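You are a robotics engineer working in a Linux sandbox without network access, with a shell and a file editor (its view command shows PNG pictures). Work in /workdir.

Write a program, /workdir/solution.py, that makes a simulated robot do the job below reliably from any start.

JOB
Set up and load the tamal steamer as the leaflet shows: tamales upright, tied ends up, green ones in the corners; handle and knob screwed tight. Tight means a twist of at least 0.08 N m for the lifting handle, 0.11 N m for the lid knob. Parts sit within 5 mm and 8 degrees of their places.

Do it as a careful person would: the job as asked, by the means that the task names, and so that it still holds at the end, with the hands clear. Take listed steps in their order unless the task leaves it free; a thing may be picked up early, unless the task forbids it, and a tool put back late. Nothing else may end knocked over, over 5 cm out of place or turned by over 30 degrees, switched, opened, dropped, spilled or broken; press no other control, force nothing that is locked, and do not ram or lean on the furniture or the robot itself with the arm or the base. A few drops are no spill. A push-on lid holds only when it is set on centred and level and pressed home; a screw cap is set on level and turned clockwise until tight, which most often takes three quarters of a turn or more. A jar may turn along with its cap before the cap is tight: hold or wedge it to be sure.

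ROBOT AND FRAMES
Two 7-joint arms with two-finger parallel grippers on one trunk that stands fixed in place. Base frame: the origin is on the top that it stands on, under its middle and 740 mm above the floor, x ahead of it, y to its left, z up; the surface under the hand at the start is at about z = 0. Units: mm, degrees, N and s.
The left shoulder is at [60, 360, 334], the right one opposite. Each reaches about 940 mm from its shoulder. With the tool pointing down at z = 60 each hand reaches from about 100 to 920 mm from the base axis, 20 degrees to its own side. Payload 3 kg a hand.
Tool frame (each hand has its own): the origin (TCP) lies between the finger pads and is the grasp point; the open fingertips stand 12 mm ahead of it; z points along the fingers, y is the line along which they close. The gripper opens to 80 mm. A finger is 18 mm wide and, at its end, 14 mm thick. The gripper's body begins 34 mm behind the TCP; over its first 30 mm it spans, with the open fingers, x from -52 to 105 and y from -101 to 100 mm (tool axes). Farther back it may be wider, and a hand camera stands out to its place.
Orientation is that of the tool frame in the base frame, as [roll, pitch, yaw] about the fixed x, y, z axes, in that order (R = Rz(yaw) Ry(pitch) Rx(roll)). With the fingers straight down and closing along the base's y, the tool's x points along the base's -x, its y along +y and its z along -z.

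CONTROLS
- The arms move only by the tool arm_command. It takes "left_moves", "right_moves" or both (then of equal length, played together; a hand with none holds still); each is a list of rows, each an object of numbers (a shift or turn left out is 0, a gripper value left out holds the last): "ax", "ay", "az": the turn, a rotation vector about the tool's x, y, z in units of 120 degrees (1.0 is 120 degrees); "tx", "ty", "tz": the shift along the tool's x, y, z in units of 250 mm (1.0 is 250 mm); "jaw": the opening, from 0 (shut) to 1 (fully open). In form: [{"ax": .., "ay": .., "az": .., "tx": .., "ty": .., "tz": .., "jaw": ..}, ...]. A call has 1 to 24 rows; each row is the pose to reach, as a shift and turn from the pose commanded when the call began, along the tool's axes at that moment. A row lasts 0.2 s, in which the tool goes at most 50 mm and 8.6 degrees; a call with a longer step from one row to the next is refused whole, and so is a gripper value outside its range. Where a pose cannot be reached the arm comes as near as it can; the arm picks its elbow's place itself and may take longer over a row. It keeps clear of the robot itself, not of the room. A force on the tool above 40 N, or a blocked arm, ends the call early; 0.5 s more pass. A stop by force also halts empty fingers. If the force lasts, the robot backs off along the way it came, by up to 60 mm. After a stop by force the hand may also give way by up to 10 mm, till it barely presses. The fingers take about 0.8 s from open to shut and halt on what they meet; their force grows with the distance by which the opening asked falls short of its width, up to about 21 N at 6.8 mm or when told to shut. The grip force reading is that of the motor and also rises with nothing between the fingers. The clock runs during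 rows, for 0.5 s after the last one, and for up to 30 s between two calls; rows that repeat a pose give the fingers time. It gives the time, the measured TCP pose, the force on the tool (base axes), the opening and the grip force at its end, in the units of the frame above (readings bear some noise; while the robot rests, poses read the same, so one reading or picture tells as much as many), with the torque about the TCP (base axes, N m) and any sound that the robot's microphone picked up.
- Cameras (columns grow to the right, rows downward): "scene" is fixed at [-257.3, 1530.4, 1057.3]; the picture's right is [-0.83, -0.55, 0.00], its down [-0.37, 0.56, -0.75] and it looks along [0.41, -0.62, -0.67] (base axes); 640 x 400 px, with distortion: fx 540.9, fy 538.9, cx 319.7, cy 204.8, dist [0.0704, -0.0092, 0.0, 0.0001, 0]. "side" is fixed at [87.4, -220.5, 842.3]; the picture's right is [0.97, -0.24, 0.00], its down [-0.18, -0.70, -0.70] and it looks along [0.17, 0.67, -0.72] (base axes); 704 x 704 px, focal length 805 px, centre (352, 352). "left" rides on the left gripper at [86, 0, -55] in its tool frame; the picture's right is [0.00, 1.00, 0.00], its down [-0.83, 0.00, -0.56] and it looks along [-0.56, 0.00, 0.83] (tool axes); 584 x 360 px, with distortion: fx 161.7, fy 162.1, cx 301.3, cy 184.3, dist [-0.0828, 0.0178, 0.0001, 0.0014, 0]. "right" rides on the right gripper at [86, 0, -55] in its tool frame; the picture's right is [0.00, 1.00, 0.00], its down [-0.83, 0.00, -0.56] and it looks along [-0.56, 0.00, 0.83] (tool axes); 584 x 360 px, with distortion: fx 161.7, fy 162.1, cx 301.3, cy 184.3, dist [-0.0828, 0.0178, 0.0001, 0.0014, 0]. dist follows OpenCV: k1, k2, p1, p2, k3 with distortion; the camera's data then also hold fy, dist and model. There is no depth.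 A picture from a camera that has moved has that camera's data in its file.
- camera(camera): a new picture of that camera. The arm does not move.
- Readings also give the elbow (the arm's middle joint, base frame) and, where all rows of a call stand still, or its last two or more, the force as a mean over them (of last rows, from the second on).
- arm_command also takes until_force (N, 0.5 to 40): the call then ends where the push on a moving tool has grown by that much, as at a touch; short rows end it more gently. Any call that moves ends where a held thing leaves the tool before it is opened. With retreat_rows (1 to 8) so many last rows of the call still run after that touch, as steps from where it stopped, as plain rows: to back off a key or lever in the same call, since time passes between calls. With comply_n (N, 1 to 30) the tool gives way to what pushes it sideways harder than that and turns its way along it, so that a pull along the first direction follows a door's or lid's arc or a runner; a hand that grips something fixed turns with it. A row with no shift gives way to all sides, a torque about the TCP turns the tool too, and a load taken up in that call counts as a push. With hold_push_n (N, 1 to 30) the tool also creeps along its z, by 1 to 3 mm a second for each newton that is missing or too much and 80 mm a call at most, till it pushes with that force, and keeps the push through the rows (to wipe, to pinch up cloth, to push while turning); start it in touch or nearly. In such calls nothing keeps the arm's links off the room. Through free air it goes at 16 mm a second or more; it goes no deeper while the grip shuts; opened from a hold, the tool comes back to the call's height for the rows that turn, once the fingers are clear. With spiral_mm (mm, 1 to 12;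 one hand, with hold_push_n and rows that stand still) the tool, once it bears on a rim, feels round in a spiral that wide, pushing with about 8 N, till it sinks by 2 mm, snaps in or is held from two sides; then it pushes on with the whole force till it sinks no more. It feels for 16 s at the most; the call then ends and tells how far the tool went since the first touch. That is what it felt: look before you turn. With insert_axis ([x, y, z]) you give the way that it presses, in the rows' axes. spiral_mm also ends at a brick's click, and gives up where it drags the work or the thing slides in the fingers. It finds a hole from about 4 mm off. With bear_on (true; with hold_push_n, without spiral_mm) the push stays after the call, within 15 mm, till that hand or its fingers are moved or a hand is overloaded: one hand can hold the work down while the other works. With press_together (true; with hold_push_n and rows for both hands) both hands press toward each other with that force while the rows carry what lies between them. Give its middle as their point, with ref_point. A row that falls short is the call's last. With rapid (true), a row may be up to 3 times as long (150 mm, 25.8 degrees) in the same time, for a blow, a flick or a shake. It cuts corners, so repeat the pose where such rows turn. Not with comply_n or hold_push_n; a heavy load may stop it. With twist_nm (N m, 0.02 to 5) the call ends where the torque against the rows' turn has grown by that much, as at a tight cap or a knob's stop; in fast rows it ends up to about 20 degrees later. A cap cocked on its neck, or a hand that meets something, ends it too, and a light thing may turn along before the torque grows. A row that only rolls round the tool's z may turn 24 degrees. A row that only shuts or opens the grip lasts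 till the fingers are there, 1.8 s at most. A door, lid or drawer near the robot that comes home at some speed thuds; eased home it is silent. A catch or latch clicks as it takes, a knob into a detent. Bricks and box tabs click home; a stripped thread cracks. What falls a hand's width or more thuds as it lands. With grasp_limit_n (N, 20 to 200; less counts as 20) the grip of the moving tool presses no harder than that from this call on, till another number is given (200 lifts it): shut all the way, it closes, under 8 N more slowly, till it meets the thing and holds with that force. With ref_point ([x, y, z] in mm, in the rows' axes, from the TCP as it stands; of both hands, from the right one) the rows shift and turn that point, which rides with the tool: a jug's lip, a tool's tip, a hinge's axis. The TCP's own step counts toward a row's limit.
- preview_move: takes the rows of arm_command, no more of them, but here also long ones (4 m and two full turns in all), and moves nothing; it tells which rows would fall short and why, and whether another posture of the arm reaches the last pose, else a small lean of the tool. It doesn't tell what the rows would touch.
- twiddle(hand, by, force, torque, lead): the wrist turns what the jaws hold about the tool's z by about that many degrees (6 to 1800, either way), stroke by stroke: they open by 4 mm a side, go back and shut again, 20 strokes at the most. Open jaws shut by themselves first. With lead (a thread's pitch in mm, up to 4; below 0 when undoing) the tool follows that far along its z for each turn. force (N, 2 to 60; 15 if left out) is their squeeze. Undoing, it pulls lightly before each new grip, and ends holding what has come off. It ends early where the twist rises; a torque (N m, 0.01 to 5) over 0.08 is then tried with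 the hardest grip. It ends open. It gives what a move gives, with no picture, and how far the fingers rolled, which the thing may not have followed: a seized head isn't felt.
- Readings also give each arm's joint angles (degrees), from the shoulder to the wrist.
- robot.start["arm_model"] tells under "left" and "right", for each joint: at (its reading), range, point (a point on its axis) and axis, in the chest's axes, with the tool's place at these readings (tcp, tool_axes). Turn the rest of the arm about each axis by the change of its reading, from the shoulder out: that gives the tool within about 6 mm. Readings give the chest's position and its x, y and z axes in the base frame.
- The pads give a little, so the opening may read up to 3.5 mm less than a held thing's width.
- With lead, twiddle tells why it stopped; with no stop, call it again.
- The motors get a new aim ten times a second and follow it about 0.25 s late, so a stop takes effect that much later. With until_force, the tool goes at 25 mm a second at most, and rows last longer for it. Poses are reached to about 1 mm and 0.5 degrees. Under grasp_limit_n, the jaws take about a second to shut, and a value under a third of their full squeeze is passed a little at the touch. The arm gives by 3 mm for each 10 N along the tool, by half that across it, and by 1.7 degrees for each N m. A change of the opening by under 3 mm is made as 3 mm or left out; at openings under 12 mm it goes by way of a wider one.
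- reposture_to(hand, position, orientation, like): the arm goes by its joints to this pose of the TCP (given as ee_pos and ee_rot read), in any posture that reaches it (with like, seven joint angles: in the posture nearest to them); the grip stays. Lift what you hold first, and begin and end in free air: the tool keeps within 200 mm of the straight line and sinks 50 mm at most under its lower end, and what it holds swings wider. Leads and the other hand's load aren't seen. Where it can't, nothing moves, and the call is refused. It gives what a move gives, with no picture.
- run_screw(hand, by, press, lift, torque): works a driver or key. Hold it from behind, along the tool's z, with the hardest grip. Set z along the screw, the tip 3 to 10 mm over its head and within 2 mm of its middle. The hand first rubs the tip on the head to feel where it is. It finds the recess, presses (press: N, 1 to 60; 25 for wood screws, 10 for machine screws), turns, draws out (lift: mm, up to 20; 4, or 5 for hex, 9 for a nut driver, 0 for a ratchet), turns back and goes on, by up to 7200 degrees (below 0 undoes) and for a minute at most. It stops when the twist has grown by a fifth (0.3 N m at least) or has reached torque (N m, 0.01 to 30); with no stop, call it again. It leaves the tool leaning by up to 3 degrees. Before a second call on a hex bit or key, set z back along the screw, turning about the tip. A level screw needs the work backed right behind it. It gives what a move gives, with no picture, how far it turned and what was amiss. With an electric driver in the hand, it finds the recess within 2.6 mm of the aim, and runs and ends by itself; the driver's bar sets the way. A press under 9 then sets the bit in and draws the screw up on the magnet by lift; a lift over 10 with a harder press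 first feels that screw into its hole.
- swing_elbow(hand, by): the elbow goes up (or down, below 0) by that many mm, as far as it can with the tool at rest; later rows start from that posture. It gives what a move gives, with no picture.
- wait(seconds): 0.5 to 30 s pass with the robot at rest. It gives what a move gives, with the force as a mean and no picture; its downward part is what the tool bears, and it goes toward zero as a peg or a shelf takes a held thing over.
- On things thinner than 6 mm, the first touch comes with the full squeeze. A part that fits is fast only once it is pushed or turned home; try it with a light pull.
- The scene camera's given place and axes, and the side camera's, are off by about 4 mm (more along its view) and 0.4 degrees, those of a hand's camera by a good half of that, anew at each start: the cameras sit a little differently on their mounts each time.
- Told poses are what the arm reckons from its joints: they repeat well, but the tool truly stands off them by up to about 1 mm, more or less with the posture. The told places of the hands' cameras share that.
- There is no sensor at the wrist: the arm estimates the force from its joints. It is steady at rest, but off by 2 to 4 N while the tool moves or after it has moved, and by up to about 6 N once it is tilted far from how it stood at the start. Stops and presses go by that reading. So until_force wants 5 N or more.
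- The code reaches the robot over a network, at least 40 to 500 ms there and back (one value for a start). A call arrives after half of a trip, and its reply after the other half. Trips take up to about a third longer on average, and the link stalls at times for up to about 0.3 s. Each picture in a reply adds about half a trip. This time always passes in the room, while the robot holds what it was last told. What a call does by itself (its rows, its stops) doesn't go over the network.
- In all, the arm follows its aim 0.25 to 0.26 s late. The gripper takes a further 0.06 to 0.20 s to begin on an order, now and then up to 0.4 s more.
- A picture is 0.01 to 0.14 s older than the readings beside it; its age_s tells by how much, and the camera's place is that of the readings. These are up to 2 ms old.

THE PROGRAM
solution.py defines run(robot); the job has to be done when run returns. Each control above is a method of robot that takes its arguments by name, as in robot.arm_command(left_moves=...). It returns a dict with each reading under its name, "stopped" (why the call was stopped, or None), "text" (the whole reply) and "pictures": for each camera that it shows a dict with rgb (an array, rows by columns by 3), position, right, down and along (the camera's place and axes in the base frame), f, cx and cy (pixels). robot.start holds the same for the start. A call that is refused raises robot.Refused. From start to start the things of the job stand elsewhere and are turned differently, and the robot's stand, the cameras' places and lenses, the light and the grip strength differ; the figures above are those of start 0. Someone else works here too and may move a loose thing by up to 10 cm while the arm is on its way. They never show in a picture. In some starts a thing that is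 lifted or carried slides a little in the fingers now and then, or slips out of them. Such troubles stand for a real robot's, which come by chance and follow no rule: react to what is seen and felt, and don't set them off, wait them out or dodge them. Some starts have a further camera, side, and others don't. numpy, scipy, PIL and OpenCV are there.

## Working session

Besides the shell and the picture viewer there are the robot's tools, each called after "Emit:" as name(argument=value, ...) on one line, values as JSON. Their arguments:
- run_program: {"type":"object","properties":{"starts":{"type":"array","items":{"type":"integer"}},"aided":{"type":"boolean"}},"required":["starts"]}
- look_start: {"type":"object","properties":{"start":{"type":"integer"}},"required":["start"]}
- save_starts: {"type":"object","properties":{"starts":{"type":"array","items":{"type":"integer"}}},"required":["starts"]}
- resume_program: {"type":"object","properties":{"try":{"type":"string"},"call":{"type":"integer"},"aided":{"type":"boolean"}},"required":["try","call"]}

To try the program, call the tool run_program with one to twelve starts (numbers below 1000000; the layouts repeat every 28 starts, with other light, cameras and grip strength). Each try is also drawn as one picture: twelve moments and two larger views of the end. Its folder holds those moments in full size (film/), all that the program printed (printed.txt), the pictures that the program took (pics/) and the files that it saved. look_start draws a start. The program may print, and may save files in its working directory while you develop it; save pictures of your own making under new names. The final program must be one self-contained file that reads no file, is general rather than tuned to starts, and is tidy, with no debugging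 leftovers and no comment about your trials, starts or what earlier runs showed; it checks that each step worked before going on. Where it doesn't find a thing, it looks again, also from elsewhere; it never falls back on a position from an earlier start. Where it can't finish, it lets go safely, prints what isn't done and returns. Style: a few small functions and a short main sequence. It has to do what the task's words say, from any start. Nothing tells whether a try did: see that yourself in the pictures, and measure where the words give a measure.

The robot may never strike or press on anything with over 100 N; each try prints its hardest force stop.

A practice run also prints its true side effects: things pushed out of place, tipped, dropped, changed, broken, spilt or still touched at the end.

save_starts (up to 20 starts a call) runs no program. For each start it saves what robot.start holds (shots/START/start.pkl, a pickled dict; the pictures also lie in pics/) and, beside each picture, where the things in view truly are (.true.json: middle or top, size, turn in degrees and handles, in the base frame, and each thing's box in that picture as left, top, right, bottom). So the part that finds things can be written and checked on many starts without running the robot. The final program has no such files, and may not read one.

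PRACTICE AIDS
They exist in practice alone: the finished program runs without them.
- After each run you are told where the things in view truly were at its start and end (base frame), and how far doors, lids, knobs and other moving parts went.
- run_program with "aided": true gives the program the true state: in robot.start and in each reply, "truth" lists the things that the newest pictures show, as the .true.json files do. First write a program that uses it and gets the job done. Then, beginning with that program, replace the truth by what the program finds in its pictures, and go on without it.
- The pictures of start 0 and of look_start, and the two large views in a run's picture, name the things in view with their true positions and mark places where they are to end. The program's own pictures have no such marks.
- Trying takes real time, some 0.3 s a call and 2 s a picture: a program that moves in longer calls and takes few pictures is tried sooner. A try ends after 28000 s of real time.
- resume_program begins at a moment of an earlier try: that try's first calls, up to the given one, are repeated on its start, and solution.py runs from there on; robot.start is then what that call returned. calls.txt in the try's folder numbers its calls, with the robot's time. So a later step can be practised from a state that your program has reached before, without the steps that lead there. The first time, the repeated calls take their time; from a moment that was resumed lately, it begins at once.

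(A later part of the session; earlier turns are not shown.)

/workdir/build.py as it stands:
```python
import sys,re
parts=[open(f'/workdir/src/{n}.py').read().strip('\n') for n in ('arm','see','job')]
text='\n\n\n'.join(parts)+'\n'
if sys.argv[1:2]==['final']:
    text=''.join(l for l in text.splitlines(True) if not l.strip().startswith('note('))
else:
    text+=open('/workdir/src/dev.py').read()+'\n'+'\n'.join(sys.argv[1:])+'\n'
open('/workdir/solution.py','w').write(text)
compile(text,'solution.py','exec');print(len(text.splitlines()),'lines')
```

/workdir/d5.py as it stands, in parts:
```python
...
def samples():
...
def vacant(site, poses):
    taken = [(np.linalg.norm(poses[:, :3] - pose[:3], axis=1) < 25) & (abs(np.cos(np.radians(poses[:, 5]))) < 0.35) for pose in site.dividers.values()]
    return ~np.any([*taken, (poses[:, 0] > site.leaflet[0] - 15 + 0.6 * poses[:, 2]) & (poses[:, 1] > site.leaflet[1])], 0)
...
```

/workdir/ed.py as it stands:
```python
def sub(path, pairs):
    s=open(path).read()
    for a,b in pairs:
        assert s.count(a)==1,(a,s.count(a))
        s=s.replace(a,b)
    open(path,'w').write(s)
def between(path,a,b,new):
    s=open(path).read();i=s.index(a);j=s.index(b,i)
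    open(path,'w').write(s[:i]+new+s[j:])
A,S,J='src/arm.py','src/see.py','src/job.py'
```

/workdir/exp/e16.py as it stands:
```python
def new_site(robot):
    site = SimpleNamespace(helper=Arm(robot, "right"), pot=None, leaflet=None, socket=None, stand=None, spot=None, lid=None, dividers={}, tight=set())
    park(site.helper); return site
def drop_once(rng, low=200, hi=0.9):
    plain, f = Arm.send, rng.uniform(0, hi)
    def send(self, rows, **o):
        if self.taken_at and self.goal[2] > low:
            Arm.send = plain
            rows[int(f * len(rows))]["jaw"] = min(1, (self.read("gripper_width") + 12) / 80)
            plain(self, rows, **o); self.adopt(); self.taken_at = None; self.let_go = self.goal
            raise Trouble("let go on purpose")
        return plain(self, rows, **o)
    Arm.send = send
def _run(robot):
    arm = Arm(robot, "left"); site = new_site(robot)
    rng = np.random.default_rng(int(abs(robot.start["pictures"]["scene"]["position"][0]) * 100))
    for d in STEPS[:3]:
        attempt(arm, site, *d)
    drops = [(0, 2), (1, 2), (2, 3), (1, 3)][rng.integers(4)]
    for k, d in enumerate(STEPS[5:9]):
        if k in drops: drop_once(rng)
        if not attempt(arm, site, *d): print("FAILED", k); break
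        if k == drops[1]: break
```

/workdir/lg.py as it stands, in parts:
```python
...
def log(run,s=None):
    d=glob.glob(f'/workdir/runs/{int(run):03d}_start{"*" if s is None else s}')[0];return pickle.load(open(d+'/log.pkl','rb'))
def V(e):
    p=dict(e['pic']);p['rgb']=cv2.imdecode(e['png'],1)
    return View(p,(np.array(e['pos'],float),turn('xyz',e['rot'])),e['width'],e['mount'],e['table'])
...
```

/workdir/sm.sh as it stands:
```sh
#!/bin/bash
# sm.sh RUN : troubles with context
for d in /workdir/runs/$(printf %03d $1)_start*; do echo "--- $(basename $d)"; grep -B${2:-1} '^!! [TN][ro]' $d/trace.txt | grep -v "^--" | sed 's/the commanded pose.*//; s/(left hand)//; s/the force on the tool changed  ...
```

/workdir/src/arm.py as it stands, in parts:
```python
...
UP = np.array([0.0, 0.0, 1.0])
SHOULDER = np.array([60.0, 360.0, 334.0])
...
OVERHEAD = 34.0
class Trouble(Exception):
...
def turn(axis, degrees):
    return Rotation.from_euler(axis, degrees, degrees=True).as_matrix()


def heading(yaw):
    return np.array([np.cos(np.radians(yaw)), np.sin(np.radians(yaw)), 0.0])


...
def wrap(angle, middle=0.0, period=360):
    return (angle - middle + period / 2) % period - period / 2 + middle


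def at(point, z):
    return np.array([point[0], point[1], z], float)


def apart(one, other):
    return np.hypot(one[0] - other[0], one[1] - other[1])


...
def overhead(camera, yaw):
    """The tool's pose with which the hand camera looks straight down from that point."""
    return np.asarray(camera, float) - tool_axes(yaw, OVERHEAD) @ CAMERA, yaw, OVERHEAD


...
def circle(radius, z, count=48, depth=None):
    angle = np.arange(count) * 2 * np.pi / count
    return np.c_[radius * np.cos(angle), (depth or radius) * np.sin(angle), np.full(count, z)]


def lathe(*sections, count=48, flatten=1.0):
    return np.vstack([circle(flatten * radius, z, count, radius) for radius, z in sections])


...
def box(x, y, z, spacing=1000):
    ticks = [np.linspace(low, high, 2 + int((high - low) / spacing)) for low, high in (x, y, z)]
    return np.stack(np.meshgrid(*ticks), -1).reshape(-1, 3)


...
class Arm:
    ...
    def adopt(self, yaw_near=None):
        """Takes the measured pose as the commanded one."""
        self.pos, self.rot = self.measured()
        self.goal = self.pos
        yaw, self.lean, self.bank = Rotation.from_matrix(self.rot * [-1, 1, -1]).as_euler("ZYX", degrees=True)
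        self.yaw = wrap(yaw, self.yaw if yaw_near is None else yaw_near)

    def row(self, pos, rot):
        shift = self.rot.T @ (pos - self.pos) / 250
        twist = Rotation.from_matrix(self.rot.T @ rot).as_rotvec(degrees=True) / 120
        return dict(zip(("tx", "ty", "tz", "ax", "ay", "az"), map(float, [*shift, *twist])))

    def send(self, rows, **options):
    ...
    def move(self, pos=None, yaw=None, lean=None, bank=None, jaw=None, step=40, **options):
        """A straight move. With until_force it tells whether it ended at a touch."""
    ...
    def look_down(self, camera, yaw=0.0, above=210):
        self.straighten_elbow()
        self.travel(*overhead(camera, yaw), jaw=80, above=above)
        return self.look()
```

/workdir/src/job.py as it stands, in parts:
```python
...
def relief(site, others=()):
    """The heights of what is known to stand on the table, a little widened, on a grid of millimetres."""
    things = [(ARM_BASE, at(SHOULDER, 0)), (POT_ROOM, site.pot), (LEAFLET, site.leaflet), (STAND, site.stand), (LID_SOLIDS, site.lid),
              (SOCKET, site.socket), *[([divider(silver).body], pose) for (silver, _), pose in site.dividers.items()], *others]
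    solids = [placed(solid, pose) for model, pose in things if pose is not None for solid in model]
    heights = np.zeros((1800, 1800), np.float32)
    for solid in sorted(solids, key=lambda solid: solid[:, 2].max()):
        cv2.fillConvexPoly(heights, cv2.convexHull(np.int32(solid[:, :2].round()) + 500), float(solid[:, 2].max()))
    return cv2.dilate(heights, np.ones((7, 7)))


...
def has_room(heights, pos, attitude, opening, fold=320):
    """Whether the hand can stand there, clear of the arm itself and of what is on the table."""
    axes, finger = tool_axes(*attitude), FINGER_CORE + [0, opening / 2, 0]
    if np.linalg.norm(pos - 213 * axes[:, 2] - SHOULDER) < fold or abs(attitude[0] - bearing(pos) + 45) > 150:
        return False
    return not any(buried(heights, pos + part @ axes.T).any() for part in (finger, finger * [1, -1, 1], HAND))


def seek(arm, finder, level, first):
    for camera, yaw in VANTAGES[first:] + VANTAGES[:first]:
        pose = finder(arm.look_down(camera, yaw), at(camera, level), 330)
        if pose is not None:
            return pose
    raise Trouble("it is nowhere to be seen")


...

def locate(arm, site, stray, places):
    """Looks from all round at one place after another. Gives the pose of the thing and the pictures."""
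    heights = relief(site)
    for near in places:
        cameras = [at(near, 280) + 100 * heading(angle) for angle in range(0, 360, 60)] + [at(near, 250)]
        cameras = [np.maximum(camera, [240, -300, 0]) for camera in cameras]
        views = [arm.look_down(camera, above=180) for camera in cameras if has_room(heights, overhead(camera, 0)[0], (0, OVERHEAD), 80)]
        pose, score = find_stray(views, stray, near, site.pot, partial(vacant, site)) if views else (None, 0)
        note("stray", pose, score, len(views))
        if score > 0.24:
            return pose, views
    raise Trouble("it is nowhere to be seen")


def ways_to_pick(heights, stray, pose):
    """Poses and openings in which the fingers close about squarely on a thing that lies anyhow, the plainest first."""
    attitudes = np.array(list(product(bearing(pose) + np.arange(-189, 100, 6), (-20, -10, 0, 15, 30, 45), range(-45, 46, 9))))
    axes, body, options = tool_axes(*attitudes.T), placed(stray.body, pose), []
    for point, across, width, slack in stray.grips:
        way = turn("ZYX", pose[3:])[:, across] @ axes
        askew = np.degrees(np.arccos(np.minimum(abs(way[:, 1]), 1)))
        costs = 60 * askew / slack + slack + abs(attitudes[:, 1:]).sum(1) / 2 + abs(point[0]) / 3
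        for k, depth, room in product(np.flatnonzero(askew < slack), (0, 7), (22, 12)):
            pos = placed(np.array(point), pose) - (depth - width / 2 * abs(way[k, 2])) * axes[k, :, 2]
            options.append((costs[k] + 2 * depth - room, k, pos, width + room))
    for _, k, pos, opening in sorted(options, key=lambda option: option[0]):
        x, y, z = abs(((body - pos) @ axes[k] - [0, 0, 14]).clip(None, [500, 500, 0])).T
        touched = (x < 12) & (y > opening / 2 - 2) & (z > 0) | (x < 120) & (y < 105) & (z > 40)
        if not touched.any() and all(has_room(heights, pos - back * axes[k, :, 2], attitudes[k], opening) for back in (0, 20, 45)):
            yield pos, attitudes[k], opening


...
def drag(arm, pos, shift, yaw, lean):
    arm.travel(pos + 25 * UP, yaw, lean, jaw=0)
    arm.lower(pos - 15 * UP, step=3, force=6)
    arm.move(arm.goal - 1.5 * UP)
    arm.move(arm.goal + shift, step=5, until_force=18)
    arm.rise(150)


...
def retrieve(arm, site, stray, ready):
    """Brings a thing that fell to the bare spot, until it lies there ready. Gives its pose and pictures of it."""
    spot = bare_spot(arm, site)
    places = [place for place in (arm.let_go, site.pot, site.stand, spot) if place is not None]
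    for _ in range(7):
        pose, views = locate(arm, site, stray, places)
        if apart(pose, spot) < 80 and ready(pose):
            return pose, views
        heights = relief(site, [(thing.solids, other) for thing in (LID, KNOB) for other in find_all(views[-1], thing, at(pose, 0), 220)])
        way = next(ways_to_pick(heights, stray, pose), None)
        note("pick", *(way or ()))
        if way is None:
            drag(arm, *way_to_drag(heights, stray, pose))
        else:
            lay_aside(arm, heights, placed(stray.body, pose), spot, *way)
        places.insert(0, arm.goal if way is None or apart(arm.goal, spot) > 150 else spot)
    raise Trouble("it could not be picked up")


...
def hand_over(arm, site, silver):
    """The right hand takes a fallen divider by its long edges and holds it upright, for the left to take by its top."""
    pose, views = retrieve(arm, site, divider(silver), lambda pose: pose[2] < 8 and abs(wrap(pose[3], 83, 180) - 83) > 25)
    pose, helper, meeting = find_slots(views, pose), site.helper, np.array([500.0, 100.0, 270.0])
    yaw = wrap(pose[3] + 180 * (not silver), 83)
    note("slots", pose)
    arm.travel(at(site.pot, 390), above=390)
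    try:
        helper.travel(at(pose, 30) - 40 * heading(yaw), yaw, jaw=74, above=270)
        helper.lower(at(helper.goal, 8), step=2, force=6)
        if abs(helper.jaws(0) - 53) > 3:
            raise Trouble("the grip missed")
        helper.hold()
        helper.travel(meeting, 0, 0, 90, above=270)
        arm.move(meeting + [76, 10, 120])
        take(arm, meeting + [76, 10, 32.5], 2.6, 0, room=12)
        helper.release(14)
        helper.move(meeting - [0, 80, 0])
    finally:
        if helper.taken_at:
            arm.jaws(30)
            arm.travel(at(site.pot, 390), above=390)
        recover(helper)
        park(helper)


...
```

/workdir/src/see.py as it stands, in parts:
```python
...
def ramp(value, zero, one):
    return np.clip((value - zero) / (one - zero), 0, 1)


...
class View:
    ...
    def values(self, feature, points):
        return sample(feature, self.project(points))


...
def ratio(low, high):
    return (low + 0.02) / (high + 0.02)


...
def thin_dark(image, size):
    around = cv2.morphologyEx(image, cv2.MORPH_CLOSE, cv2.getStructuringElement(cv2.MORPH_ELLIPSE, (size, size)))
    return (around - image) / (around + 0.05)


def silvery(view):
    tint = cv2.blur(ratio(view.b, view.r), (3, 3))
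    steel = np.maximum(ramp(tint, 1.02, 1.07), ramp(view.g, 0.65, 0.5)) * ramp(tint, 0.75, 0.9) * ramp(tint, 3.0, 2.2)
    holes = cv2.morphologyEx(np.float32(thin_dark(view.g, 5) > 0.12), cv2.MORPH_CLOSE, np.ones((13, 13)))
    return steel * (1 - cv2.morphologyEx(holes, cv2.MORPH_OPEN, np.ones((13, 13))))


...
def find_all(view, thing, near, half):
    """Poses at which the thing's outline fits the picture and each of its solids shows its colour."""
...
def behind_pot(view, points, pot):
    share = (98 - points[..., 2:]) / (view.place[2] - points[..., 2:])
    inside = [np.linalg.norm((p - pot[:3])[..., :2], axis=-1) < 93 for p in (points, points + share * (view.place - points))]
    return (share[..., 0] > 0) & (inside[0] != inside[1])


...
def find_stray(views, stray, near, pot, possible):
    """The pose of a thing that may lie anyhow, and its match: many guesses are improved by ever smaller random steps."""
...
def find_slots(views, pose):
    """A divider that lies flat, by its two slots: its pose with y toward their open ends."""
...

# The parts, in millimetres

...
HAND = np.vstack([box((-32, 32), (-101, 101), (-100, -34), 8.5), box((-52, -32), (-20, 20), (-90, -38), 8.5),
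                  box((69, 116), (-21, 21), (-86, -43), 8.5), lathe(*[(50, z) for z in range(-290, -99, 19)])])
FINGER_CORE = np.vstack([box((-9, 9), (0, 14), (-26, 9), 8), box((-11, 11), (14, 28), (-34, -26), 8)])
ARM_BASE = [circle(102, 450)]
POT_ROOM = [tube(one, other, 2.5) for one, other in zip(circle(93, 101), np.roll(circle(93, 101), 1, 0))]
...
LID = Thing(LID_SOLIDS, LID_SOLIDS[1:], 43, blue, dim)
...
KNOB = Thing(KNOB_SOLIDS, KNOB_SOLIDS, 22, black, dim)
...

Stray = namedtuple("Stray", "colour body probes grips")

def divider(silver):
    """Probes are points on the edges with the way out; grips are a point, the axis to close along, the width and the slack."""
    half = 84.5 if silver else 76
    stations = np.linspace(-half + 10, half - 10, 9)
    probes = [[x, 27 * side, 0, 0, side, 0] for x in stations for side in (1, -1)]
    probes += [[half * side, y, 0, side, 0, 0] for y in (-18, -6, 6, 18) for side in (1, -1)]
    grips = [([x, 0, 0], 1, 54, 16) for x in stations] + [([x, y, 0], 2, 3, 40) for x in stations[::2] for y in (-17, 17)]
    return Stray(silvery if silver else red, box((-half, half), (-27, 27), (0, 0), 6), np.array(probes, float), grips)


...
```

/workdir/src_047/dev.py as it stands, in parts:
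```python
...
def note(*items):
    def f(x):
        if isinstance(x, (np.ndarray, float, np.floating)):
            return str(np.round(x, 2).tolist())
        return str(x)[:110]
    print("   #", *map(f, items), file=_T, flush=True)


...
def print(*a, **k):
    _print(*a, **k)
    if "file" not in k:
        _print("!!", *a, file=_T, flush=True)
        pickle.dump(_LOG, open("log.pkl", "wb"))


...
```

View /workdir/v/a.png

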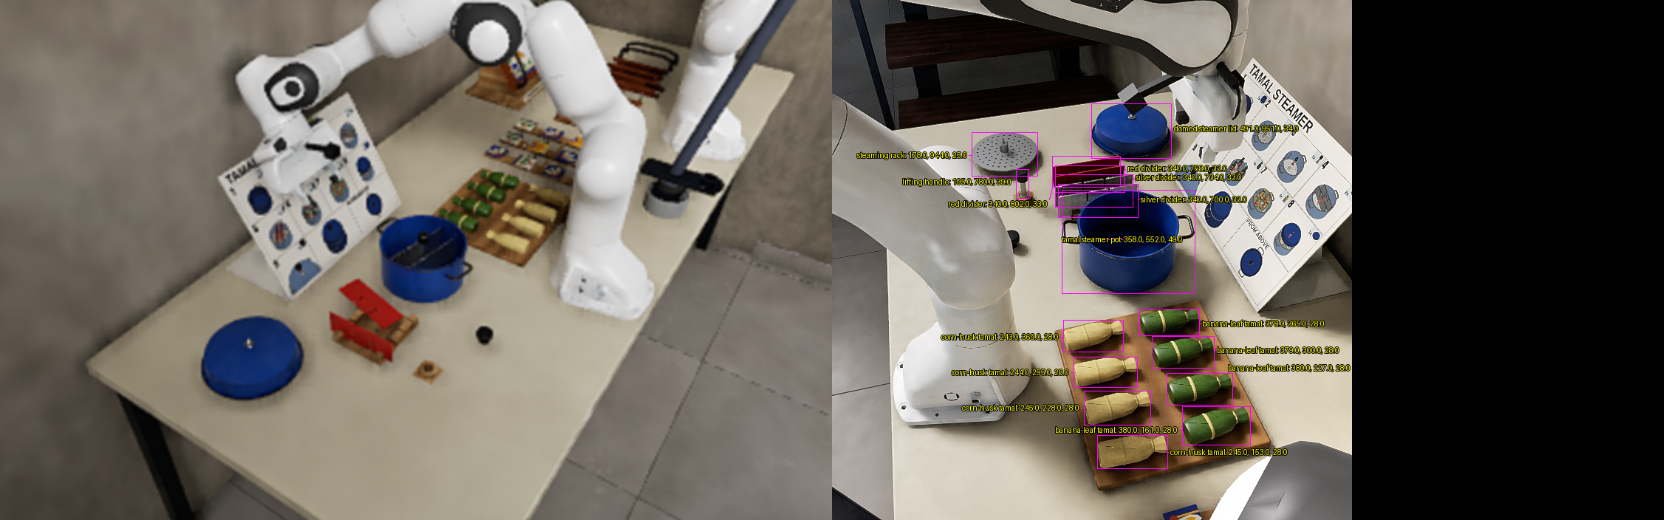

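```bash
cd /workdir && cat > p5.py <<'E'
from ed import *
sub(S,[("ARM_BASE = [circle(102, 450)]","ROOM = [circle(102, 450) + at(SHOULDER, 0), box((745, 1200), (-400, 1200), (0, 900))]"),
("lathe(*[(50, z) for z in range(-290, -99, 19)])","lathe(*[(50, z) for z in range(-290, -99, 19)])")])
sub(J,[("(ARM_BASE, at(SHOULDER, 0))","(ROOM, np.zeros(3))"),
('''        cameras = [at(near, 280) + 100 * heading(angle) for angle in range(0, 360, 60)] + [at(near, 250)]
        cameras = [np.maximum(camera, [240, -300, 0]) for camera in cameras]
        views = [arm.look_down(camera, above=180) for camera in cameras if has_room(heights, overhead(camera, 0)[0], (0, OVERHEAD), 80)]
''','''        views, yaws = [], (0, -90) if near[0] < 470 else (-90, -150)
        for camera in [at(near, 280) + 100 * heading(angle) for angle in range(0, 360, 60)] + [at(near, 250)]:
            usable = [yaw for yaw in yaws if has_room(heights, overhead(camera, yaw)[0], (yaw, OVERHEAD), 80)]
            views += [arm.look_down(camera, yaw, above=180) for yaw in usable[:1]]
'''),
('''    arm.move(arm.goal - 1.5 * UP)
    arm.move(arm.goal + shift, step=5, until_force=18)
''','''    arm.send([arm.row(arm.pos + share * shift, arm.rot) for share in np.linspace(-0.1, 1, 24).clip(0)], hold_push_n=10)
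    arm.adopt()
'''),
])
E
python3 p5.py; cat > d9.py <<'E'
from d5 import *
import lg,sys
from multiprocessing import Pool
def extra():
    L=log(50,19);e=L[25];site=SimpleNamespace(pot=np.array([297.97, 583.19, 0.0, 4.71]),leaflet=np.array([494,385,0.]),stand=np.array([340,835,0,0.]),dividers={(False,-1):np.array([340,818,33,0,0,90.]),(False,1):np.array([340,852,33,0,0,90.]),(True,-1):np.array([321,585,51,95,0,90.])})
    for a in (23,30,37): yield 19,a,1,[V(x) for x in L[a:a+7]],e,site
SS=[x for x in samples() if x[2]<2]+list(extra())
def mk(g0,g1,base):
    def f(view):
        tint = cv2.blur(ratio(view.b, view.r), (3, 3))
        steel = np.maximum(np.maximum(ramp(tint, 1.02, 1.07), ramp(view.g, g0, g1)),base) * ramp(tint, 0.75, 0.9) * ramp(tint, 3.0, 2.2)
        holes = cv2.morphologyEx(np.float32(thin_dark(view.g, 5) > 0.12), cv2.MORPH_CLOSE, np.ones((13, 13)))
        return steel * (1 - cv2.morphologyEx(holes, cv2.MORPH_OPEN, np.ones((13, 13))))
    return f
def mm(w,gain,rel):
  def match(views, layers, probes, poses, margin, pot):
    axes = turn("ZYX", poses[:, 3:]).transpose(0, 2, 1)
    points, out = probes[:, :3] @ axes + poses[:, None, :3], margin * probes[:, 3:] @ axes
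    total, count = 0, 1
    for view, layer in zip(views, layers):
        inner, outer = view.values(layer, points - out), view.values(layer, points + out)
        seen = view.values(view.free, points) * ~behind_pot(view, points, pot)
        contrast = np.tanh(gain * np.linalg.norm((inner - outer)[..., :3], axis=2))
        if rel:
            deep=view.values(layer,points-out*(1+7/margin));contrast=contrast*(1-rel*np.tanh(3*np.linalg.norm((inner-deep)[...,:3],axis=2)))
        total, count = total + seen * inner[..., 3] * (w*(1 - outer[..., 3]) + (1-w)*contrast), count + seen
    return (total / count).mean(1) + 0.02 * np.minimum(points[..., 2].min(1), 0)
  return match
def job(a):
    i,par=a;s,k,n,views,e,site=SS[i];lg.match=mm(*par[3:]);st=divider(True)._replace(colour=mk(*par[:3]))
    known=[p[:3] for p in site.dividers.values()]
    T=max([t for t in e['truth'] if 'silver' in t['name']],key=lambda t:min(np.linalg.norm(p-t['centre']) for p in known));c=np.array(T['centre'])
    near=(site.pot[:2]+site.stand[:2])/2
    p,sc=lg.find_stray(views,st,near,site.pot,partial(vacant,site))
    q,s2=lg.find_stray(views,st,near,site.pot,lambda P:vacant(site,P)*(np.linalg.norm(P[:,:3]-c,axis=1)>45))
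    return f"{np.linalg.norm(p[:3]-c):.0f}:{100*sc:.0f}/{100*s2:.0f}"
if __name__=='__main__':
  for par in eval(sys.argv[1]):
    with Pool(2) as P: print(par,*P.map(job,[(i,par) for i in range(len(SS))]),flush=True)
E
OMP_NUM_THREADS=1 python3 d9.py "[(.65,.5,0,.5,3,0),(.85,.6,0,.5,3,0),(.85,.6,.4,.3,3,0),(.85,.6,.4,.3,5,.7),(.85,.6,.6,.15,4,.7)]"
```

```text
(0.65, 0.5, 0, 0.5, 3, 0) 1:38/28 1:38/29 2:23/22 4:27/24 1:43/21 2:45/23 199:22/19 88:18/18 139:20/21
(0.85, 0.6, 0, 0.5, 3, 0) 1:38/26 2:42/27 2:24/22 5:26/24 1:39/23 3:42/24 112:23/20 109:20/20 32:23/22
(0.85, 0.6, 0.4, 0.3, 3, 0) 0:42/32 2:45/30 171:26/25 3:32/27 1:42/27 2:48/27 179:22/23 135:21/20 12:27/25
(0.85, 0.6, 0.4, 0.3, 5, 0.7) 2:36/28 2:39/23 2:23/19 4:23/21 1:39/23 1:35/19 183:20/18 194:16/16 22:19/19
(0.85, 0.6, 0.6, 0.15, 4, 0.7) 1:38/31 2:42/25 2:21/18 83:21/20 1:41/21 2:38/23 224:19/16 191:16/15 1:22/20
```

```bash
cd /workdir && cat > d10.py <<'E'
from d9 import *
SL=np.array([[x,y,0] for x in (-23.5,23.5) for y in (6,13,20)],float)
def mk2(w,gain,rel,sw):
  base=mm(w,gain,rel)
  def match(views, layers, probes, poses, margin, pot):
    s=base(views, layers, probes, poses, margin, pot)
    if margin>4 or not sw: return s
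    axes = turn("ZYX", poses[:, 3:]).transpose(0, 2, 1);best=0
    for side in (1,-1):
        points=(SL*[1,side,1])@axes+poses[:,None,:3];aside=5*axes[:,None,0];total,count=0,1
        for view,layer in zip(views,layers):
            a,b,c=(view.values(layer,points+k*aside)[...,:3] for k in (-1,0,1))
            line=np.minimum(np.linalg.norm(a-b,axis=2),np.linalg.norm(c-b,axis=2))-np.linalg.norm(a-c,axis=2)
            seen = view.values(view.free, points) * ~behind_pot(view, points, pot)
            total,count=total+seen*np.tanh(4*line.clip(0)),count+seen
        best=np.maximum(best,(total/count).mean(1))
    return s*(1+sw*best)
  return match
def search(match,views, stray, near, pot, possible):
    layers = [np.dstack([np.log(np.dstack([view.r, view.g, view.b]) + 0.1), stray.colour(view)]) for view in views]
    random = np.random.default_rng()
    poses = np.r_[at(near, 55), 0, 0, 0] + random.uniform(-1, 1, (1, 20000, 6)) * [150, 150, 55, 180, 50, 90]
    for margin, keep in zip(np.geomspace(10, 1.3, 40), np.geomspace(700, 40, 40).astype(int)):
        scores = np.array([match(views, layers, stray.probes, some, margin, pot) * possible(some) for some in poses])
        order = np.argsort(-scores.max(0));best = poses[scores.argmax(0)[order], order]
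        cell=np.unique(best[:,:3]//40,axis=0,return_inverse=True)[1].ravel()
        rank=np.zeros(len(best),int)
        for c in range(cell.max()+1): rank[cell==c]=np.arange((cell==c).sum())
        sel=np.flatnonzero(rank<max(3,keep//25))[:keep];best=best[sel];sc=scores.max(0)[order][sel]
        poses = best + random.normal(size=(8, len(best), 6)) * [1, 1, 1, 1, 1, 2.5] * np.linspace(0, margin, 8)[:, None, None]
    return best,sc
def job(a):
    i,par=a;s,k,n,views,e,site=SS[i];st=divider(True)._replace(colour=mk(*par[:3]))
    known=[p[:3] for p in site.dividers.values()]
    T=max([t for t in e['truth'] if 'silver' in t['name']],key=lambda t:min(np.linalg.norm(p-t['centre']) for p in known));c=np.array(T['centre'])
    near=(site.pot[:2]+site.stand[:2])/2
    P,sc=search(mk2(*par[3:]),views,st,near,site.pot,partial(vacant,site));d=np.linalg.norm(P[:,:3]-c,axis=1)
    return f"{d[0]:.0f}:{100*max(sc[d<9],default=0):.0f}/{100*max(sc[d>30],default=0):.0f}"
if __name__=='__main__':
  for par in eval(sys.argv[1]):
    t0=time.time()
    with Pool(2) as P: print(par,*P.map(job,[(i,par) for i in range(len(SS))]),round(time.time()-t0),flush=True)
E
OMP_NUM_THREADS=1 python3 d10.py "[(.85,.6,.4,.3,3,0,0),(.85,.6,.4,.3,3,0,3),(.85,.6,.4,.3,5,.7,3),(.85,.6,.7,.15,4,.7,3),(.85,.6,.7,.15,4,.7,8)]"
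```

```text
(0.85, 0.6, 0.4, 0.3, 3, 0, 0) 2:42/33 1:45/31 179:22/25 6:30/27 1:44/25 2:48/27 101:0/23 148:0/21 2:30/27 25
(0.85, 0.6, 0.4, 0.3, 3, 0, 3) 1:138/63 1:156/57 8:44/30 49:0/43 1:142/53 1:140/38 97:0/35 143:0/30 33:33/51 31
(0.85, 0.6, 0.4, 0.3, 5, 0.7, 3) 2:110/59 2:136/45 4:47/28 4:34/32 2:121/26 1:102/29 102:0/24 153:16/23 2:72/28 39
(0.85, 0.6, 0.7, 0.15, 4, 0.7, 3) 1:123/62 2:148/49 2:73/22 1:52/29 1:126/30 2:102/35 168:15/25 203:0/21 14:26/23 39
(0.85, 0.6, 0.7, 0.15, 4, 0.7, 8) 1:274/116 2:331/75 19:0/54 229:0/47 2:254/39 14:0/63 170:19/40 163:19/31 20:48/37 38
```

```bash
cd /workdir && cat > p6.py <<'E'
from ed import *
between(S,"def match(views","# The parts, in",'''def match(views, layers, stray, poses, margin, pot):
    """How well each pose puts the thing's edges where its colour ends, and its slots on thin lines."""
    axes = turn("ZYX", poses[:, 3:]).transpose(0, 2, 1)
    points, out = stray.probes[:, :3] @ axes + poses[:, None, :3], stray.probes[:, 3:] @ axes
    total, count, edge = 0, 1, np.arange(len(stray.probes)) >= stray.slots
    for view, layer in zip(views, layers):
        deep, inner, outer = (view.values(layer, points + way * out) for way in (
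            np.where(edge, -7 - margin, -5)[:, None], np.where(edge, -margin, 0)[:, None], np.where(edge, margin, 5)[:, None]))
        step, inside, across = (np.linalg.norm((one - other)[..., :3], axis=2) for one, other in [(inner, outer), (inner, deep), (deep, outer)])
        border = inner[..., 3] * (0.2 * (1 - outer[..., 3]) + 0.8 * np.tanh(4 * step) * (1 - 0.7 * np.tanh(3 * inside)))
        line = np.tanh(4 * (np.minimum(step, inside) - across).clip(0))
        seen = view.values(view.free, points) * ~behind_pot(view, points, pot)
        total, count = total + seen * np.where(edge, border, line), count + seen
    lines = (total / count)[:, ~edge].sum(1) / 2 * (margin < 4)
    return (total / count)[:, edge].mean(1) * (1 + lines) + 0.02 * np.minimum(points[..., 2].min(1), 0)


def find_stray(views, stray, near, pot, possible):
    """The pose of a thing that may lie anyhow, and its match: many unlike guesses are improved by ever smaller random steps."""
    layers = [np.dstack([np.log(np.dstack([view.r, view.g, view.b]) + 0.1), stray.colour(view)]) for view in views]
    random = np.random.default_rng()
    poses = np.r_[at(near, 55), 0, 0, 0] + random.uniform(-1, 1, (30000, 6)) * [150, 150, 55, 180, 50, 180]
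    for margin, keep in zip(np.geomspace(10, 1.3, 40), np.geomspace(900, 12, 40).astype(int)):
        scores = match(views, layers, stray, poses, margin, pot) * possible(poses)
        poses = poses[np.argsort(-scores)]
        best = poses[np.sort(np.unique(poses // [20, 20, 20, 20, 20, 40], axis=0, return_index=True)[1])[:keep]]
        sizes = np.linspace(0, margin, 4000 // keep + 2)[:, None, None] * [1, 1, 1, 1, 1, 2.5]
        poses = np.vstack([*(best + sizes * random.normal(size=(len(sizes), *best.shape))), best + [0, 0, 0, 0, 0, 180]])
    return best[0], scores.max()


''')
sub(S,[('''    steel = np.maximum(ramp(tint, 1.02, 1.07), ramp(view.g, 0.65, 0.5)) * ramp''','''    steel = np.maximum(ramp(tint, 1.02, 1.07), ramp(view.g, 0.85, 0.6)).clip(0.6) * ramp'''),
('"colour body probes grips"','"colour body probes slots grips"'),
("""    probes = [[x, 27 * side, 0, 0, side, 0] for x in stations for side in (1, -1)]
""","""    probes = [[x, y, 0, 1, 0, 0] for x in (-23.5, 23.5) for y in (6, 13, 20)]
    probes += [[x, 27 * side, 0, 0, side, 0] for x in stations for side in (1, -1)]
"""),("np.array(probes, float), grips)","np.array(probes, float), 6, grips)")])
sub(J,[('''    pose, views = retrieve(arm, site, divider(silver), lambda pose: pose[2] < 8 and abs(wrap(pose[3], 83, 180) - 83) > 25)
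    pose, helper, meeting = find_slots(views, pose), site.helper, np.array([500.0, 100.0, 270.0])
    yaw = wrap(pose[3] + 180 * (not silver), 83)
    note("slots", pose)
''','''    pose = retrieve(arm, site, divider(silver), lambda pose: pose[2] < 8 and abs(wrap(pose[3], 83, 180) - 83) > 25)
    yaw = wrap(pose[3] + 180 * (silver != (abs(wrap(pose[5])) < 90)), 83)
    helper, meeting = site.helper, np.array([500.0, 100.0, 270.0])
'''),
("""            return pose, views
        heights = relief(site, [(thing.solids, other) for thing in (LID, KNOB) for other in find_all(views[-1], thing""","""            return pose
        heights = relief(site, [(thing.solids, other) for thing in (LID, KNOB) for other in find_all(arm.view, thing"""),
("        pose, views = locate(arm","        pose = locate(arm"),(" Gives its pose and pictures of it."," Gives its pose."),
])
between(J,"def locate(arm","def ways_to_pick",'''def look_round(arm, site, stray, near):
    """The thing's likeliest pose near that place and its match, from pictures taken all round."""
    heights, views, yaws = relief(site), [], (0, -90) if near[0] < 470 else (-90, -150)
    for camera in [at(near, 270) + 100 * heading(angle) for angle in range(0, 360, 60)] + [at(near, 240)]:
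        usable = [yaw for yaw in yaws if has_room(heights, overhead(camera, yaw)[0], (yaw, OVERHEAD), 80)]
        views += [arm.look_down(camera, yaw, above=170) for yaw in usable[:1]]
    return find_stray(views, stray, near, site.pot, partial(vacant, site)) if views else (near, 0)


def locate(arm, site, stray, places):
    for near in places:
        pose, score = look_round(arm, site, stray, near)
        note("stray", pose, score)
        if apart(pose, near) > 60:
            pose, score = look_round(arm, site, stray, pose)
            note("stray", pose, score)
        if score > stray.enough:
            return pose
    raise Trouble("it is nowhere to be seen")


''')
sub(S,[('"colour body probes slots grips"','"colour body probes slots grips enough"'),("6, grips)","6, grips, 0.36)")])
E
python3 p6.py; cat > d11.py <<'E'
from d5 import *
from multiprocessing import Pool
def extra():
    L=log(50,19);e=L[25];site=SimpleNamespace(pot=np.array([297.97, 583.19, 0.0, 4.71]),leaflet=np.array([494,385,0.]),stand=np.array([340,835,0,0.]),dividers={(False,-1):np.array([340,818,33,0,0,90.]),(False,1):np.array([340,852,33,0,0,90.]),(True,-1):np.array([321,585,51,95,0,90.])})
    for a in (23,30,37): yield 19,a,1,[V(x) for x in L[a:a+7]],e,site
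SS=list(samples())+list(extra())
def job(i):
    s,k,n,views,e,site=SS[i];o=f'{s} {k} {n}'
    for rep in range(2):
        pose,sc=find_stray(views,divider(n<2),(site.pot[:2]+site.stand[:2])/2,site.pot,partial(vacant,site))
        T=min([t for t in e['truth'] if ('silver' if n<2 else 'red') in t['name']],key=lambda t:np.linalg.norm(pose[:3]-t['centre']))
        o+=f" {sc:.2f} {np.linalg.norm(pose[:3]-T['centre']):.0f} {np.degrees(np.arccos(turn('ZYX',pose[3:])[2,1]*(1 if n<2 else -1)))-T['tilt']:.0f} |"
    return o
if __name__=='__main__':
    t0=time.time()
    with Pool(2) as P: R=P.map(job,range(len(SS)))
    for k in range(0,len(R),3): print(*R[k:k+3],sep='   ')
    print(time.time()-t0)
E
OMP_NUM_THREADS=1 python3 d11.py
```

```text
0 22 2 1.41 3 6 | 1.41 3 6 |   0 29 3 1.33 1 -3 | 1.33 1 -3 |   2 22 2 0.99 2 5 | 0.99 2 5 |
2 29 3 0.96 2 3 | 0.95 2 4 |   4 18 0 1.24 1 0 | 1.25 1 1 |   4 37 2 0.70 2 -0 | 0.69 2 -1 |
6 20 1 1.46 2 -2 | 1.46 2 -3 |   6 29 3 1.60 3 1 | 1.60 2 1 |   9 47 1 0.25 172 82 | 0.77 2 1 |
9 54 2 1.52 2 5 | 1.52 2 5 |   13 22 2 0.48 2 4 | 0.48 2 4 |   13 29 3 1.32 4 9 | 1.32 4 8 |
15 27 2 0.77 3 -6 | 0.77 3 -6 |   15 34 3 0.65 2 5 | 0.65 2 5 |   17 22 1 0.62 1 -2 | 0.62 1 -1 |
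17 29 2 1.33 1 2 | 1.33 1 2 |   19 20 1 1.27 1 4 | 1.27 1 4 |   19 29 3 1.51 1 -2 | 1.51 1 -1 |
22 18 0 1.09 1 -2 | 1.09 1 -2 |   22 27 2 0.99 1 -1 | 0.99 1 -1 |   19 23 1 0.17 81 46 | 0.19 113 86 |
19 30 1 0.24 108 81 | 0.24 108 78 |   19 37 1 0.22 85 42 | 0.26 173 71 |
374.91350173950195
```

```bash
cd /workdir && cat > d12.py <<'E'
from d11 import *
def search(views, stray, near, pot, possible,m0,n0,k0,rounds,kids):
    layers = [np.dstack([np.log(np.dstack([view.r, view.g, view.b]) + 0.1), stray.colour(view)]) for view in views]
    random = np.random.default_rng()
    poses = np.r_[at(near, 50), 0, 0, 0] + random.uniform(-1, 1, (n0, 6)) * [130, 130, 50, 90, 40, 90]
    for margin, keep in zip(np.geomspace(m0, 1.3, rounds), np.geomspace(k0, 8, rounds).astype(int)):
        scores = match(views, layers, stray, poses, margin, pot) * possible(poses)
        poses = poses[np.argsort(-scores)]
        best = poses[np.sort(np.unique(poses % [1e4,1e4,1e4,360,360,180] // [20, 20, 20, 20, 20, 45], axis=0, return_index=True)[1])[:keep]]
        sizes = np.linspace(0, margin, kids // keep + 3)[:, None, None] * [1, 1, 1, 1, 1, 2.5]
        poses = np.vstack([*(best + sizes * random.normal(size=(len(sizes), *best.shape))), best + [0, 0, 0, 0, 0, 180]])
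    return best[0], scores.max()
H=[i for i,x in enumerate(SS) if x[:2] in [(9,47),(17,22),(19,37),(13,22)]]
def job(a):
    i,par=a;s,k,n,views,e,site=SS[i];o=[]
    for rep in range(4):
        pose,sc=search(views,divider(n<2),(site.pot[:2]+site.stand[:2])/2,site.pot,partial(vacant,site),*par);o.append(int(100*sc))
    return o
for par in eval(sys.argv[1]):
    t0=time.time()
    with Pool(2) as P: print(par,*P.map(job,[(i,par) for i in H]),round((time.time()-t0)/8,1),flush=True)
E
OMP_NUM_THREADS=1 python3 d12.py "[(10,30000,900,30,1000),(7,30000,900,30,1000),(5,30000,1500,30,1000)]"; python3 - <<'E'
from d11 import *
s,k,n,views,e,site=SS[-1];st=divider(True)
layers = [np.dstack([np.log(np.dstack([view.r, view.g, view.b]) + 0.1), st.colour(view)]) for view in views]
P=np.array([[312,702,38,26,p,r] for p in range(-12,13,3) for r in (-76,104,76,-104)],float)
for m in (10,6,3,1.3): sc=match(views,layers,st,P,m,site.pot);print(m,P[sc.argmax()],sc.max().round(2))
print([ (v.values(v.free,P[:1,:3])[0,0], behind_pot(v,P[:1,:3],site.pot)[0]) for v in views])
E
```

```text
(10, 30000, 900, 30, 1000) [74, 74, 74, 23] [46, 45, 47, 45] [60, 54, 55, 57] [69, 86, 61, 79] 7.0
(7, 30000, 900, 30, 1000) [75, 27, 23, 30] [47, 45, 46, 45] [61, 60, 61, 52] [64, 82, 84, 86] 7.0
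(5, 30000, 1500, 30, 1000) [29, 77, 24, 74] [46, 44, 44, 44] [36, 36, 51, 30] [59, 84, 48, 86] 7.9
10 [312. 702.  38.  26.  -9. -76.] 0.32
6 [312. 702.  38.  26.  -9. -76.] 0.3
3 [312. 702.  38.  26.  -9. 104.] 0.81
1.3 [312. 702.  38.  26.  -9. 104.] 0.56
[(np.float32(1.0), np.False_), (np.float32(1.0), np.False_), (np.float32(1.0), np.False_), (np.float32(0.0), np.False_), (np.float32(1.0), np.False_), (np.float32(1.0), np.False_), (np.float32(1.0), np.False_)]
```

```bash
cd /workdir && python3 - <<'E'
from ed import *
sub(S,[("np.r_[at(near, 55), 0, 0, 0] + random.uniform(-1, 1, (30000, 6)) * [150, 150, 55, 180, 50, 180]","np.r_[at(near, 50), 0, 0, 0] + random.uniform(-1, 1, (40000, 6)) * [130, 130, 50, 90, 40, 90]"),
("zip(np.geomspace(10, 1.3, 40), np.geomspace(900, 12, 40).astype(int))","zip(np.geomspace(10, 1.3, 32), np.geomspace(1200, 8, 32).astype(int))"),
("""        best = poses[np.sort(np.unique(poses // [20, 20, 20, 20, 20, 40], axis=0, return_index=True)[1])[:keep]]
""","""        cells = np.c_[poses[:, :5] // 20, poses[:, 5] % 180 // 45]
        best = poses[np.sort(np.unique(cells, axis=0, return_index=True)[1])[:keep]]
"""),("4000 // keep + 2","1000 // keep + 3")])
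E
python3 build.py "$(cat exp/e16.py)"
```

```text
1402 lines
```

Emit:
run_program(starts=[19,22], aided=true)

```text
start 19: the program crashed; ended at 214 s after 129 calls; force stops 0; side effects: none; picture: runs/051_start19/film.png
truly, at the start (base frame, mm): tamal steamer pot middle [298.0, 583.0, 49.0], turned -85.0 degrees; steaming rack middle [265.0, 979.0, 25.0], turned -94.0 degrees; silver divider middle [340.0, 784.0, 33.0], turned 0.0 degrees; red divider middle [340.0, 852.0, 33.0], turned 0.0 degrees; silver divider middle [340.0, 750.0, 33.0], turned 0.0 degrees; red divider middle [340.0, 818.0, 33.0], turned 0.0 degrees; banana-leaf tamal middle [400.0, 381.0, 28.0], turned -97.0 degrees; banana-leaf tamal middle [396.0, 315.0, 28.0], turned -92.0 degrees; banana-leaf tamal middle [391.0, 243.0, 28.0], turned -95.0 degrees; banana-leaf tamal middle [387.0, 177.0, 28.0], turned -90.0 degrees; corn-husk tamal middle [265.0, 395.0, 28.0], turned -91.0 degrees; corn-husk tamal middle [261.0, 320.0, 28.0], turned -96.0 degrees; corn-husk tamal middle [257.0, 253.0, 28.0], turned -93.0 degrees; corn-husk tamal middle [252.0, 179.0, 28.0], turned -98.0 degrees; domed steamer lid middle [478.0, 1006.0, 34.0], turned -101.0 degrees; lifting handle middle [195.0, 830.0, 39.0], turned -90.0 degrees
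truly, at the end (base frame, mm): tamal steamer pot middle [298.0, 583.0, 49.0], turned -85.0 degrees; steaming rack middle [297.0, 584.0, 29.0], turned -95.0 degrees; silver divider middle [299.0, 725.0, 21.0], turned 32.0 degrees; red divider middle [340.0, 852.0, 33.0], turned 0.0 degrees; silver divider middle [321.0, 584.0, 51.0], turned 95.0 degrees; red divider middle [340.0, 818.0, 33.0], turned 0.0 degrees; banana-leaf tamal middle [400.0, 381.0, 28.0], turned -97.0 degrees; banana-leaf tamal middle [396.0, 315.0, 28.0], turned -92.0 degrees; banana-leaf tamal middle [391.0, 243.0, 28.0], turned -95.0 degrees; banana-leaf tamal middle [387.0, 177.0, 28.0], turned -90.0 degrees; corn-husk tamal middle [265.0, 395.0, 28.0], turned -91.0 degrees; corn-husk tamal middle [261.0, 320.0, 28.0], turned -96.0 degrees; corn-husk tamal middle [257.0, 253.0, 28.0], turned -93.0 degrees; corn-husk tamal middle [252.0, 179.0, 28.0], turned -98.0 degrees; domed steamer lid middle [478.0, 1006.0, 34.0], turned -101.0 degrees; lifting handle middle [297.0, 584.0, 84.0], turned 88.0 degrees
ine 88, in _run_code
  File "solution.py", line 1373, in run
    _run(robot)
    ~~~~^^^^^^^
  File "solution.py", line 1401, in _run
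    if not attempt(arm, site, *d): print("FAILED", k); break
           ~~~~~~~^^^^^^^^^^^^^^^
  File "solution.py", line 1358, in attempt
    return _attempt(arm, site, name, act, check)
  File "solution.py", line 1291, in attempt
    act(arm, site)
    ~~~^^^^^^^^^^^
  File "solution.py", line 1056, in place_divider
    station, place = take_divider(arm, site, silver, side), divider_place(site, silver, side)
                     ~~~~~~~~~~~~^^^^^^^^^^^^^^^^^^^^^^^^^
  File "solution.py", line 1046, in take_divider
    hand_over(arm, site, silver)
    ~~~~~~~~~^^^^^^^^^^^^^^^^^^^
  File "solution.py", line 936, in hand_over
    pose = retrieve(arm, site, divider(silver), lambda pose: pose[2] < 8 and abs(wrap(pose[3], 83, 180) - 83) > 25)
  File "solution.py", line 916, in retrieve
    pose = locate(arm, site, stray, places)
  File "solution.py", line 828, in locate
    pose, score = look_round(arm, site, stray, near)
                  ~~~~~~~~~~^^^^^^^^^^^^^^^^^^^^^^^^
  File "solution.py", line 823, in look_round
    return find_stray(views, stray, near, site.pot, partial(vacant, site)) if views else (near, 0)
           ~~~~~~~~~~^^^^^^^^^^^^^^^^^^^^^^^^^^^^^^^^^^^^^^^^^^^^^^^^^^^^^
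  File "solution.py", line 613, in find_stray
    scores = match(views, layers, stray, poses, margin, pot) * possible(poses)
             ~~~~~^^^^^^^^^^^^^^^^^^^^^^^^^^^^^^^^^^^^^^^^^^
  File "solution.py", line 596, in match
    deep, inner, outer = (view.values(layer, points + way * out) for way in (
    ^^^^^^^^^^^^^^^^^^
  File "solution.py", line 596, in <genexpr>
    deep, inner, outer = (view.values(layer, points + way * out) for way in (
                          ~~~~~~~~~~~^^^^^^^^^^^^^^^^^^^^^^^^^^^
  File "solution.py", line 254, in values
    return sample(feature, self.project(points))
  File "solution.py", line 212, in sample
    return cv2.remap(image, pixels, None, cv2.INTER_LINEAR, borderMode=cv2.BORDER_CONSTANT)
           ~~~~~~~~~^^^^^^^^^^^^^^^^^^^^^^^^^^^^^^^^^^^^^^^^^^^^^^^^^^^^^^^^^^^^^^^^^^^^^^^
cv2.error: OpenCV(4.12.0) /io/opencv/modules/imgproc/src/imgwarp.cpp:1713: error: (-215:Assertion failed) dst.cols < SHRT_MAX && dst.rows < SHRT_MAX && src.cols < SHRT_MAX && src.rows < SHRT_MAX in function 'remap'

start 22: the program crashed; ended at 306 s after 207 calls; force stops 0; side effects: none; picture: runs/051_start22/film.png
truly, at the start (base frame, mm): tamal steamer pot middle [286.0, 547.0, 49.0], turned -91.0 degrees; steaming rack middle [195.0, 912.0, 25.0], turned -90.0 degrees; silver divider middle [340.0, 734.0, 33.0], turned 0.0 degrees; red divider middle [340.0, 802.0, 33.0], turned 0.0 degrees; silver divider middle [340.0, 700.0, 33.0], turned 0.0 degrees; red divider middle [340.0, 768.0, 33.0], turned 0.0 degrees; banana-leaf tamal middle [370.0, 386.0, 28.0], turned -92.0 degrees; banana-leaf tamal middle [371.0, 320.0, 28.0], turned -87.0 degrees; banana-leaf tamal middle [372.0, 248.0, 28.0], turned -90.0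 degrees; banana-leaf tamal middle [373.0, 182.0, 28.0], turned -85.0 degrees; corn-husk tamal middle [235.0, 389.0, 28.0], turned -86.0 degrees; corn-husk tamal middle [236.0, 315.0, 28.0], turned -91.0 degrees; corn-husk tamal middle [237.0, 248.0, 28.0], turned -88.0 degrees; corn-husk tamal middle [238.0, 173.0, 28.0], turned -93.0 degrees; domed steamer lid middle [453.0, 963.0, 34.0], turned -84.0 degrees; lifting handle middle [195.0, 780.0, 39.0], turned -90.0 degrees
truly, at the end (base frame, mm): tamal steamer pot middle [285.0, 546.0, 49.0], turned -91.0 degrees; steaming rack middle [284.0, 546.0, 29.0], turned -90.0 degrees; silver divider middle [340.0, 734.0, 33.0], turned 0.0 degrees; red divider middle [340.0, 802.0, 33.0], turned 0.0 degrees; silver divider middle [317.0, 656.0, 21.0], turned -10.0 degrees; red divider middle [340.0, 768.0, 33.0], turned 0.0 degrees; banana-leaf tamal middle [370.0, 386.0, 28.0], turned -92.0 degrees; banana-leaf tamal middle [371.0, 320.0, 28.0], turned -87.0 degrees; banana-leaf tamal middle [372.0, 248.0, 28.0], turned -90.0 degrees; banana-leaf tamal middle [373.0, 182.0, 28.0], turned -85.0 degrees; corn-husk tamal middle [235.0, 389.0, 28.0], turned -86.0 degrees; corn-husk tamal middle [236.0, 315.0, 28.0], turned -91.0 degrees; corn-husk tamal middle [237.0, 248.0, 28.0], turned -88.0 degrees; corn-husk tamal middle [238.0, 173.0, 28.0], turned -93.0 degrees; domed steamer lid middle [453.0, 963.0, 34.0], turned -84.0 degrees; lifting handle middle [180.0, 787.0, 40.0], turned -93.0 degrees
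ine 88, in _run_code
  File "solution.py", line 1373, in run
    _run(robot)
    ~~~~^^^^^^^
  File "solution.py", line 1401, in _run
    if not attempt(arm, site, *d): print("FAILED", k); break
           ~~~~~~~^^^^^^^^^^^^^^^
  File "solution.py", line 1358, in attempt
    return _attempt(arm, site, name, act, check)
  File "solution.py", line 1291, in attempt
    act(arm, site)
    ~~~^^^^^^^^^^^
  File "solution.py", line 1056, in place_divider
    station, place = take_divider(arm, site, silver, side), divider_place(site, silver, side)
                     ~~~~~~~~~~~~^^^^^^^^^^^^^^^^^^^^^^^^^
  File "solution.py", line 1046, in take_divider
    hand_over(arm, site, silver)
    ~~~~~~~~~^^^^^^^^^^^^^^^^^^^
  File "solution.py", line 936, in hand_over
    pose = retrieve(arm, site, divider(silver), lambda pose: pose[2] < 8 and abs(wrap(pose[3], 83, 180) - 83) > 25)
  File "solution.py", line 916, in retrieve
    pose = locate(arm, site, stray, places)
  File "solution.py", line 828, in locate
    pose, score = look_round(arm, site, stray, near)
                  ~~~~~~~~~~^^^^^^^^^^^^^^^^^^^^^^^^
  File "solution.py", line 823, in look_round
    return find_stray(views, stray, near, site.pot, partial(vacant, site)) if views else (near, 0)
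           ~~~~~~~~~~^^^^^^^^^^^^^^^^^^^^^^^^^^^^^^^^^^^^^^^^^^^^^^^^^^^^^
  File "solution.py", line 613, in find_stray
    scores = match(views, layers, stray, poses, margin, pot) * possible(poses)
             ~~~~~^^^^^^^^^^^^^^^^^^^^^^^^^^^^^^^^^^^^^^^^^^
  File "solution.py", line 596, in match
    deep, inner, outer = (view.values(layer, points + way * out) for way in (
    ^^^^^^^^^^^^^^^^^^
  File "solution.py", line 596, in <genexpr>
    deep, inner, outer = (view.values(layer, points + way * out) for way in (
                          ~~~~~~~~~~~^^^^^^^^^^^^^^^^^^^^^^^^^^^
  File "solution.py", line 254, in values
    return sample(feature, self.project(points))
  File "solution.py", line 212, in sample
    return cv2.remap(image, pixels, None, cv2.INTER_LINEAR, borderMode=cv2.BORDER_CONSTANT)
           ~~~~~~~~~^^^^^^^^^^^^^^^^^^^^^^^^^^^^^^^^^^^^^^^^^^^^^^^^^^^^^^^^^^^^^^^^^^^^^^^
cv2.error: OpenCV(4.12.0) /io/opencv/modules/imgproc/src/imgwarp.cpp:1713: error: (-215:Assertion failed) dst.cols < SHRT_MAX && dst.rows < SHRT_MAX && src.cols < SHRT_MAX && src.rows < SHRT_MAX in function 'remap'
```

```bash
cd /workdir && sed -i 's/(40000, 6)/(32000, 6)/' src/see.py && python3 build.py "$(cat exp/e16.py)"; ./sm.sh 51 0 | head -20; cat > ev.sh <<'E'
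#!/bin/bash
# ev.sh RUN : recovery events
for d in /workdir/runs/$(printf %03d $1)_start${2:-*}; do echo "--- $(basename $d)"; grep -E '^!! [TNF]|# (stray|pick)|leant|passed its limit' $d/trace.txt | sed 's/\.[0-9]*\([],]\)/\1/g' | cut -c1-${W:-130}; done
E
chmod +x ev.sh
```

```text
1402 lines
--- 051_start19
!! Trouble with a silver divider: let go on purpose.
--- 051_start22
!! Trouble with the lifting handle: it slipped out of the fingers.
!! Trouble with the lifting handle: it was lost from sight.
!! Trouble with the lifting handle: it was lost from sight.
!! Trouble with the lifting handle: it was lost from sight.
!! Trouble with the lifting handle: it was lost from sight.
!! Trouble with the lifting handle: it was lost from sight.
!! Trouble with a silver divider: let go on purpose.
```

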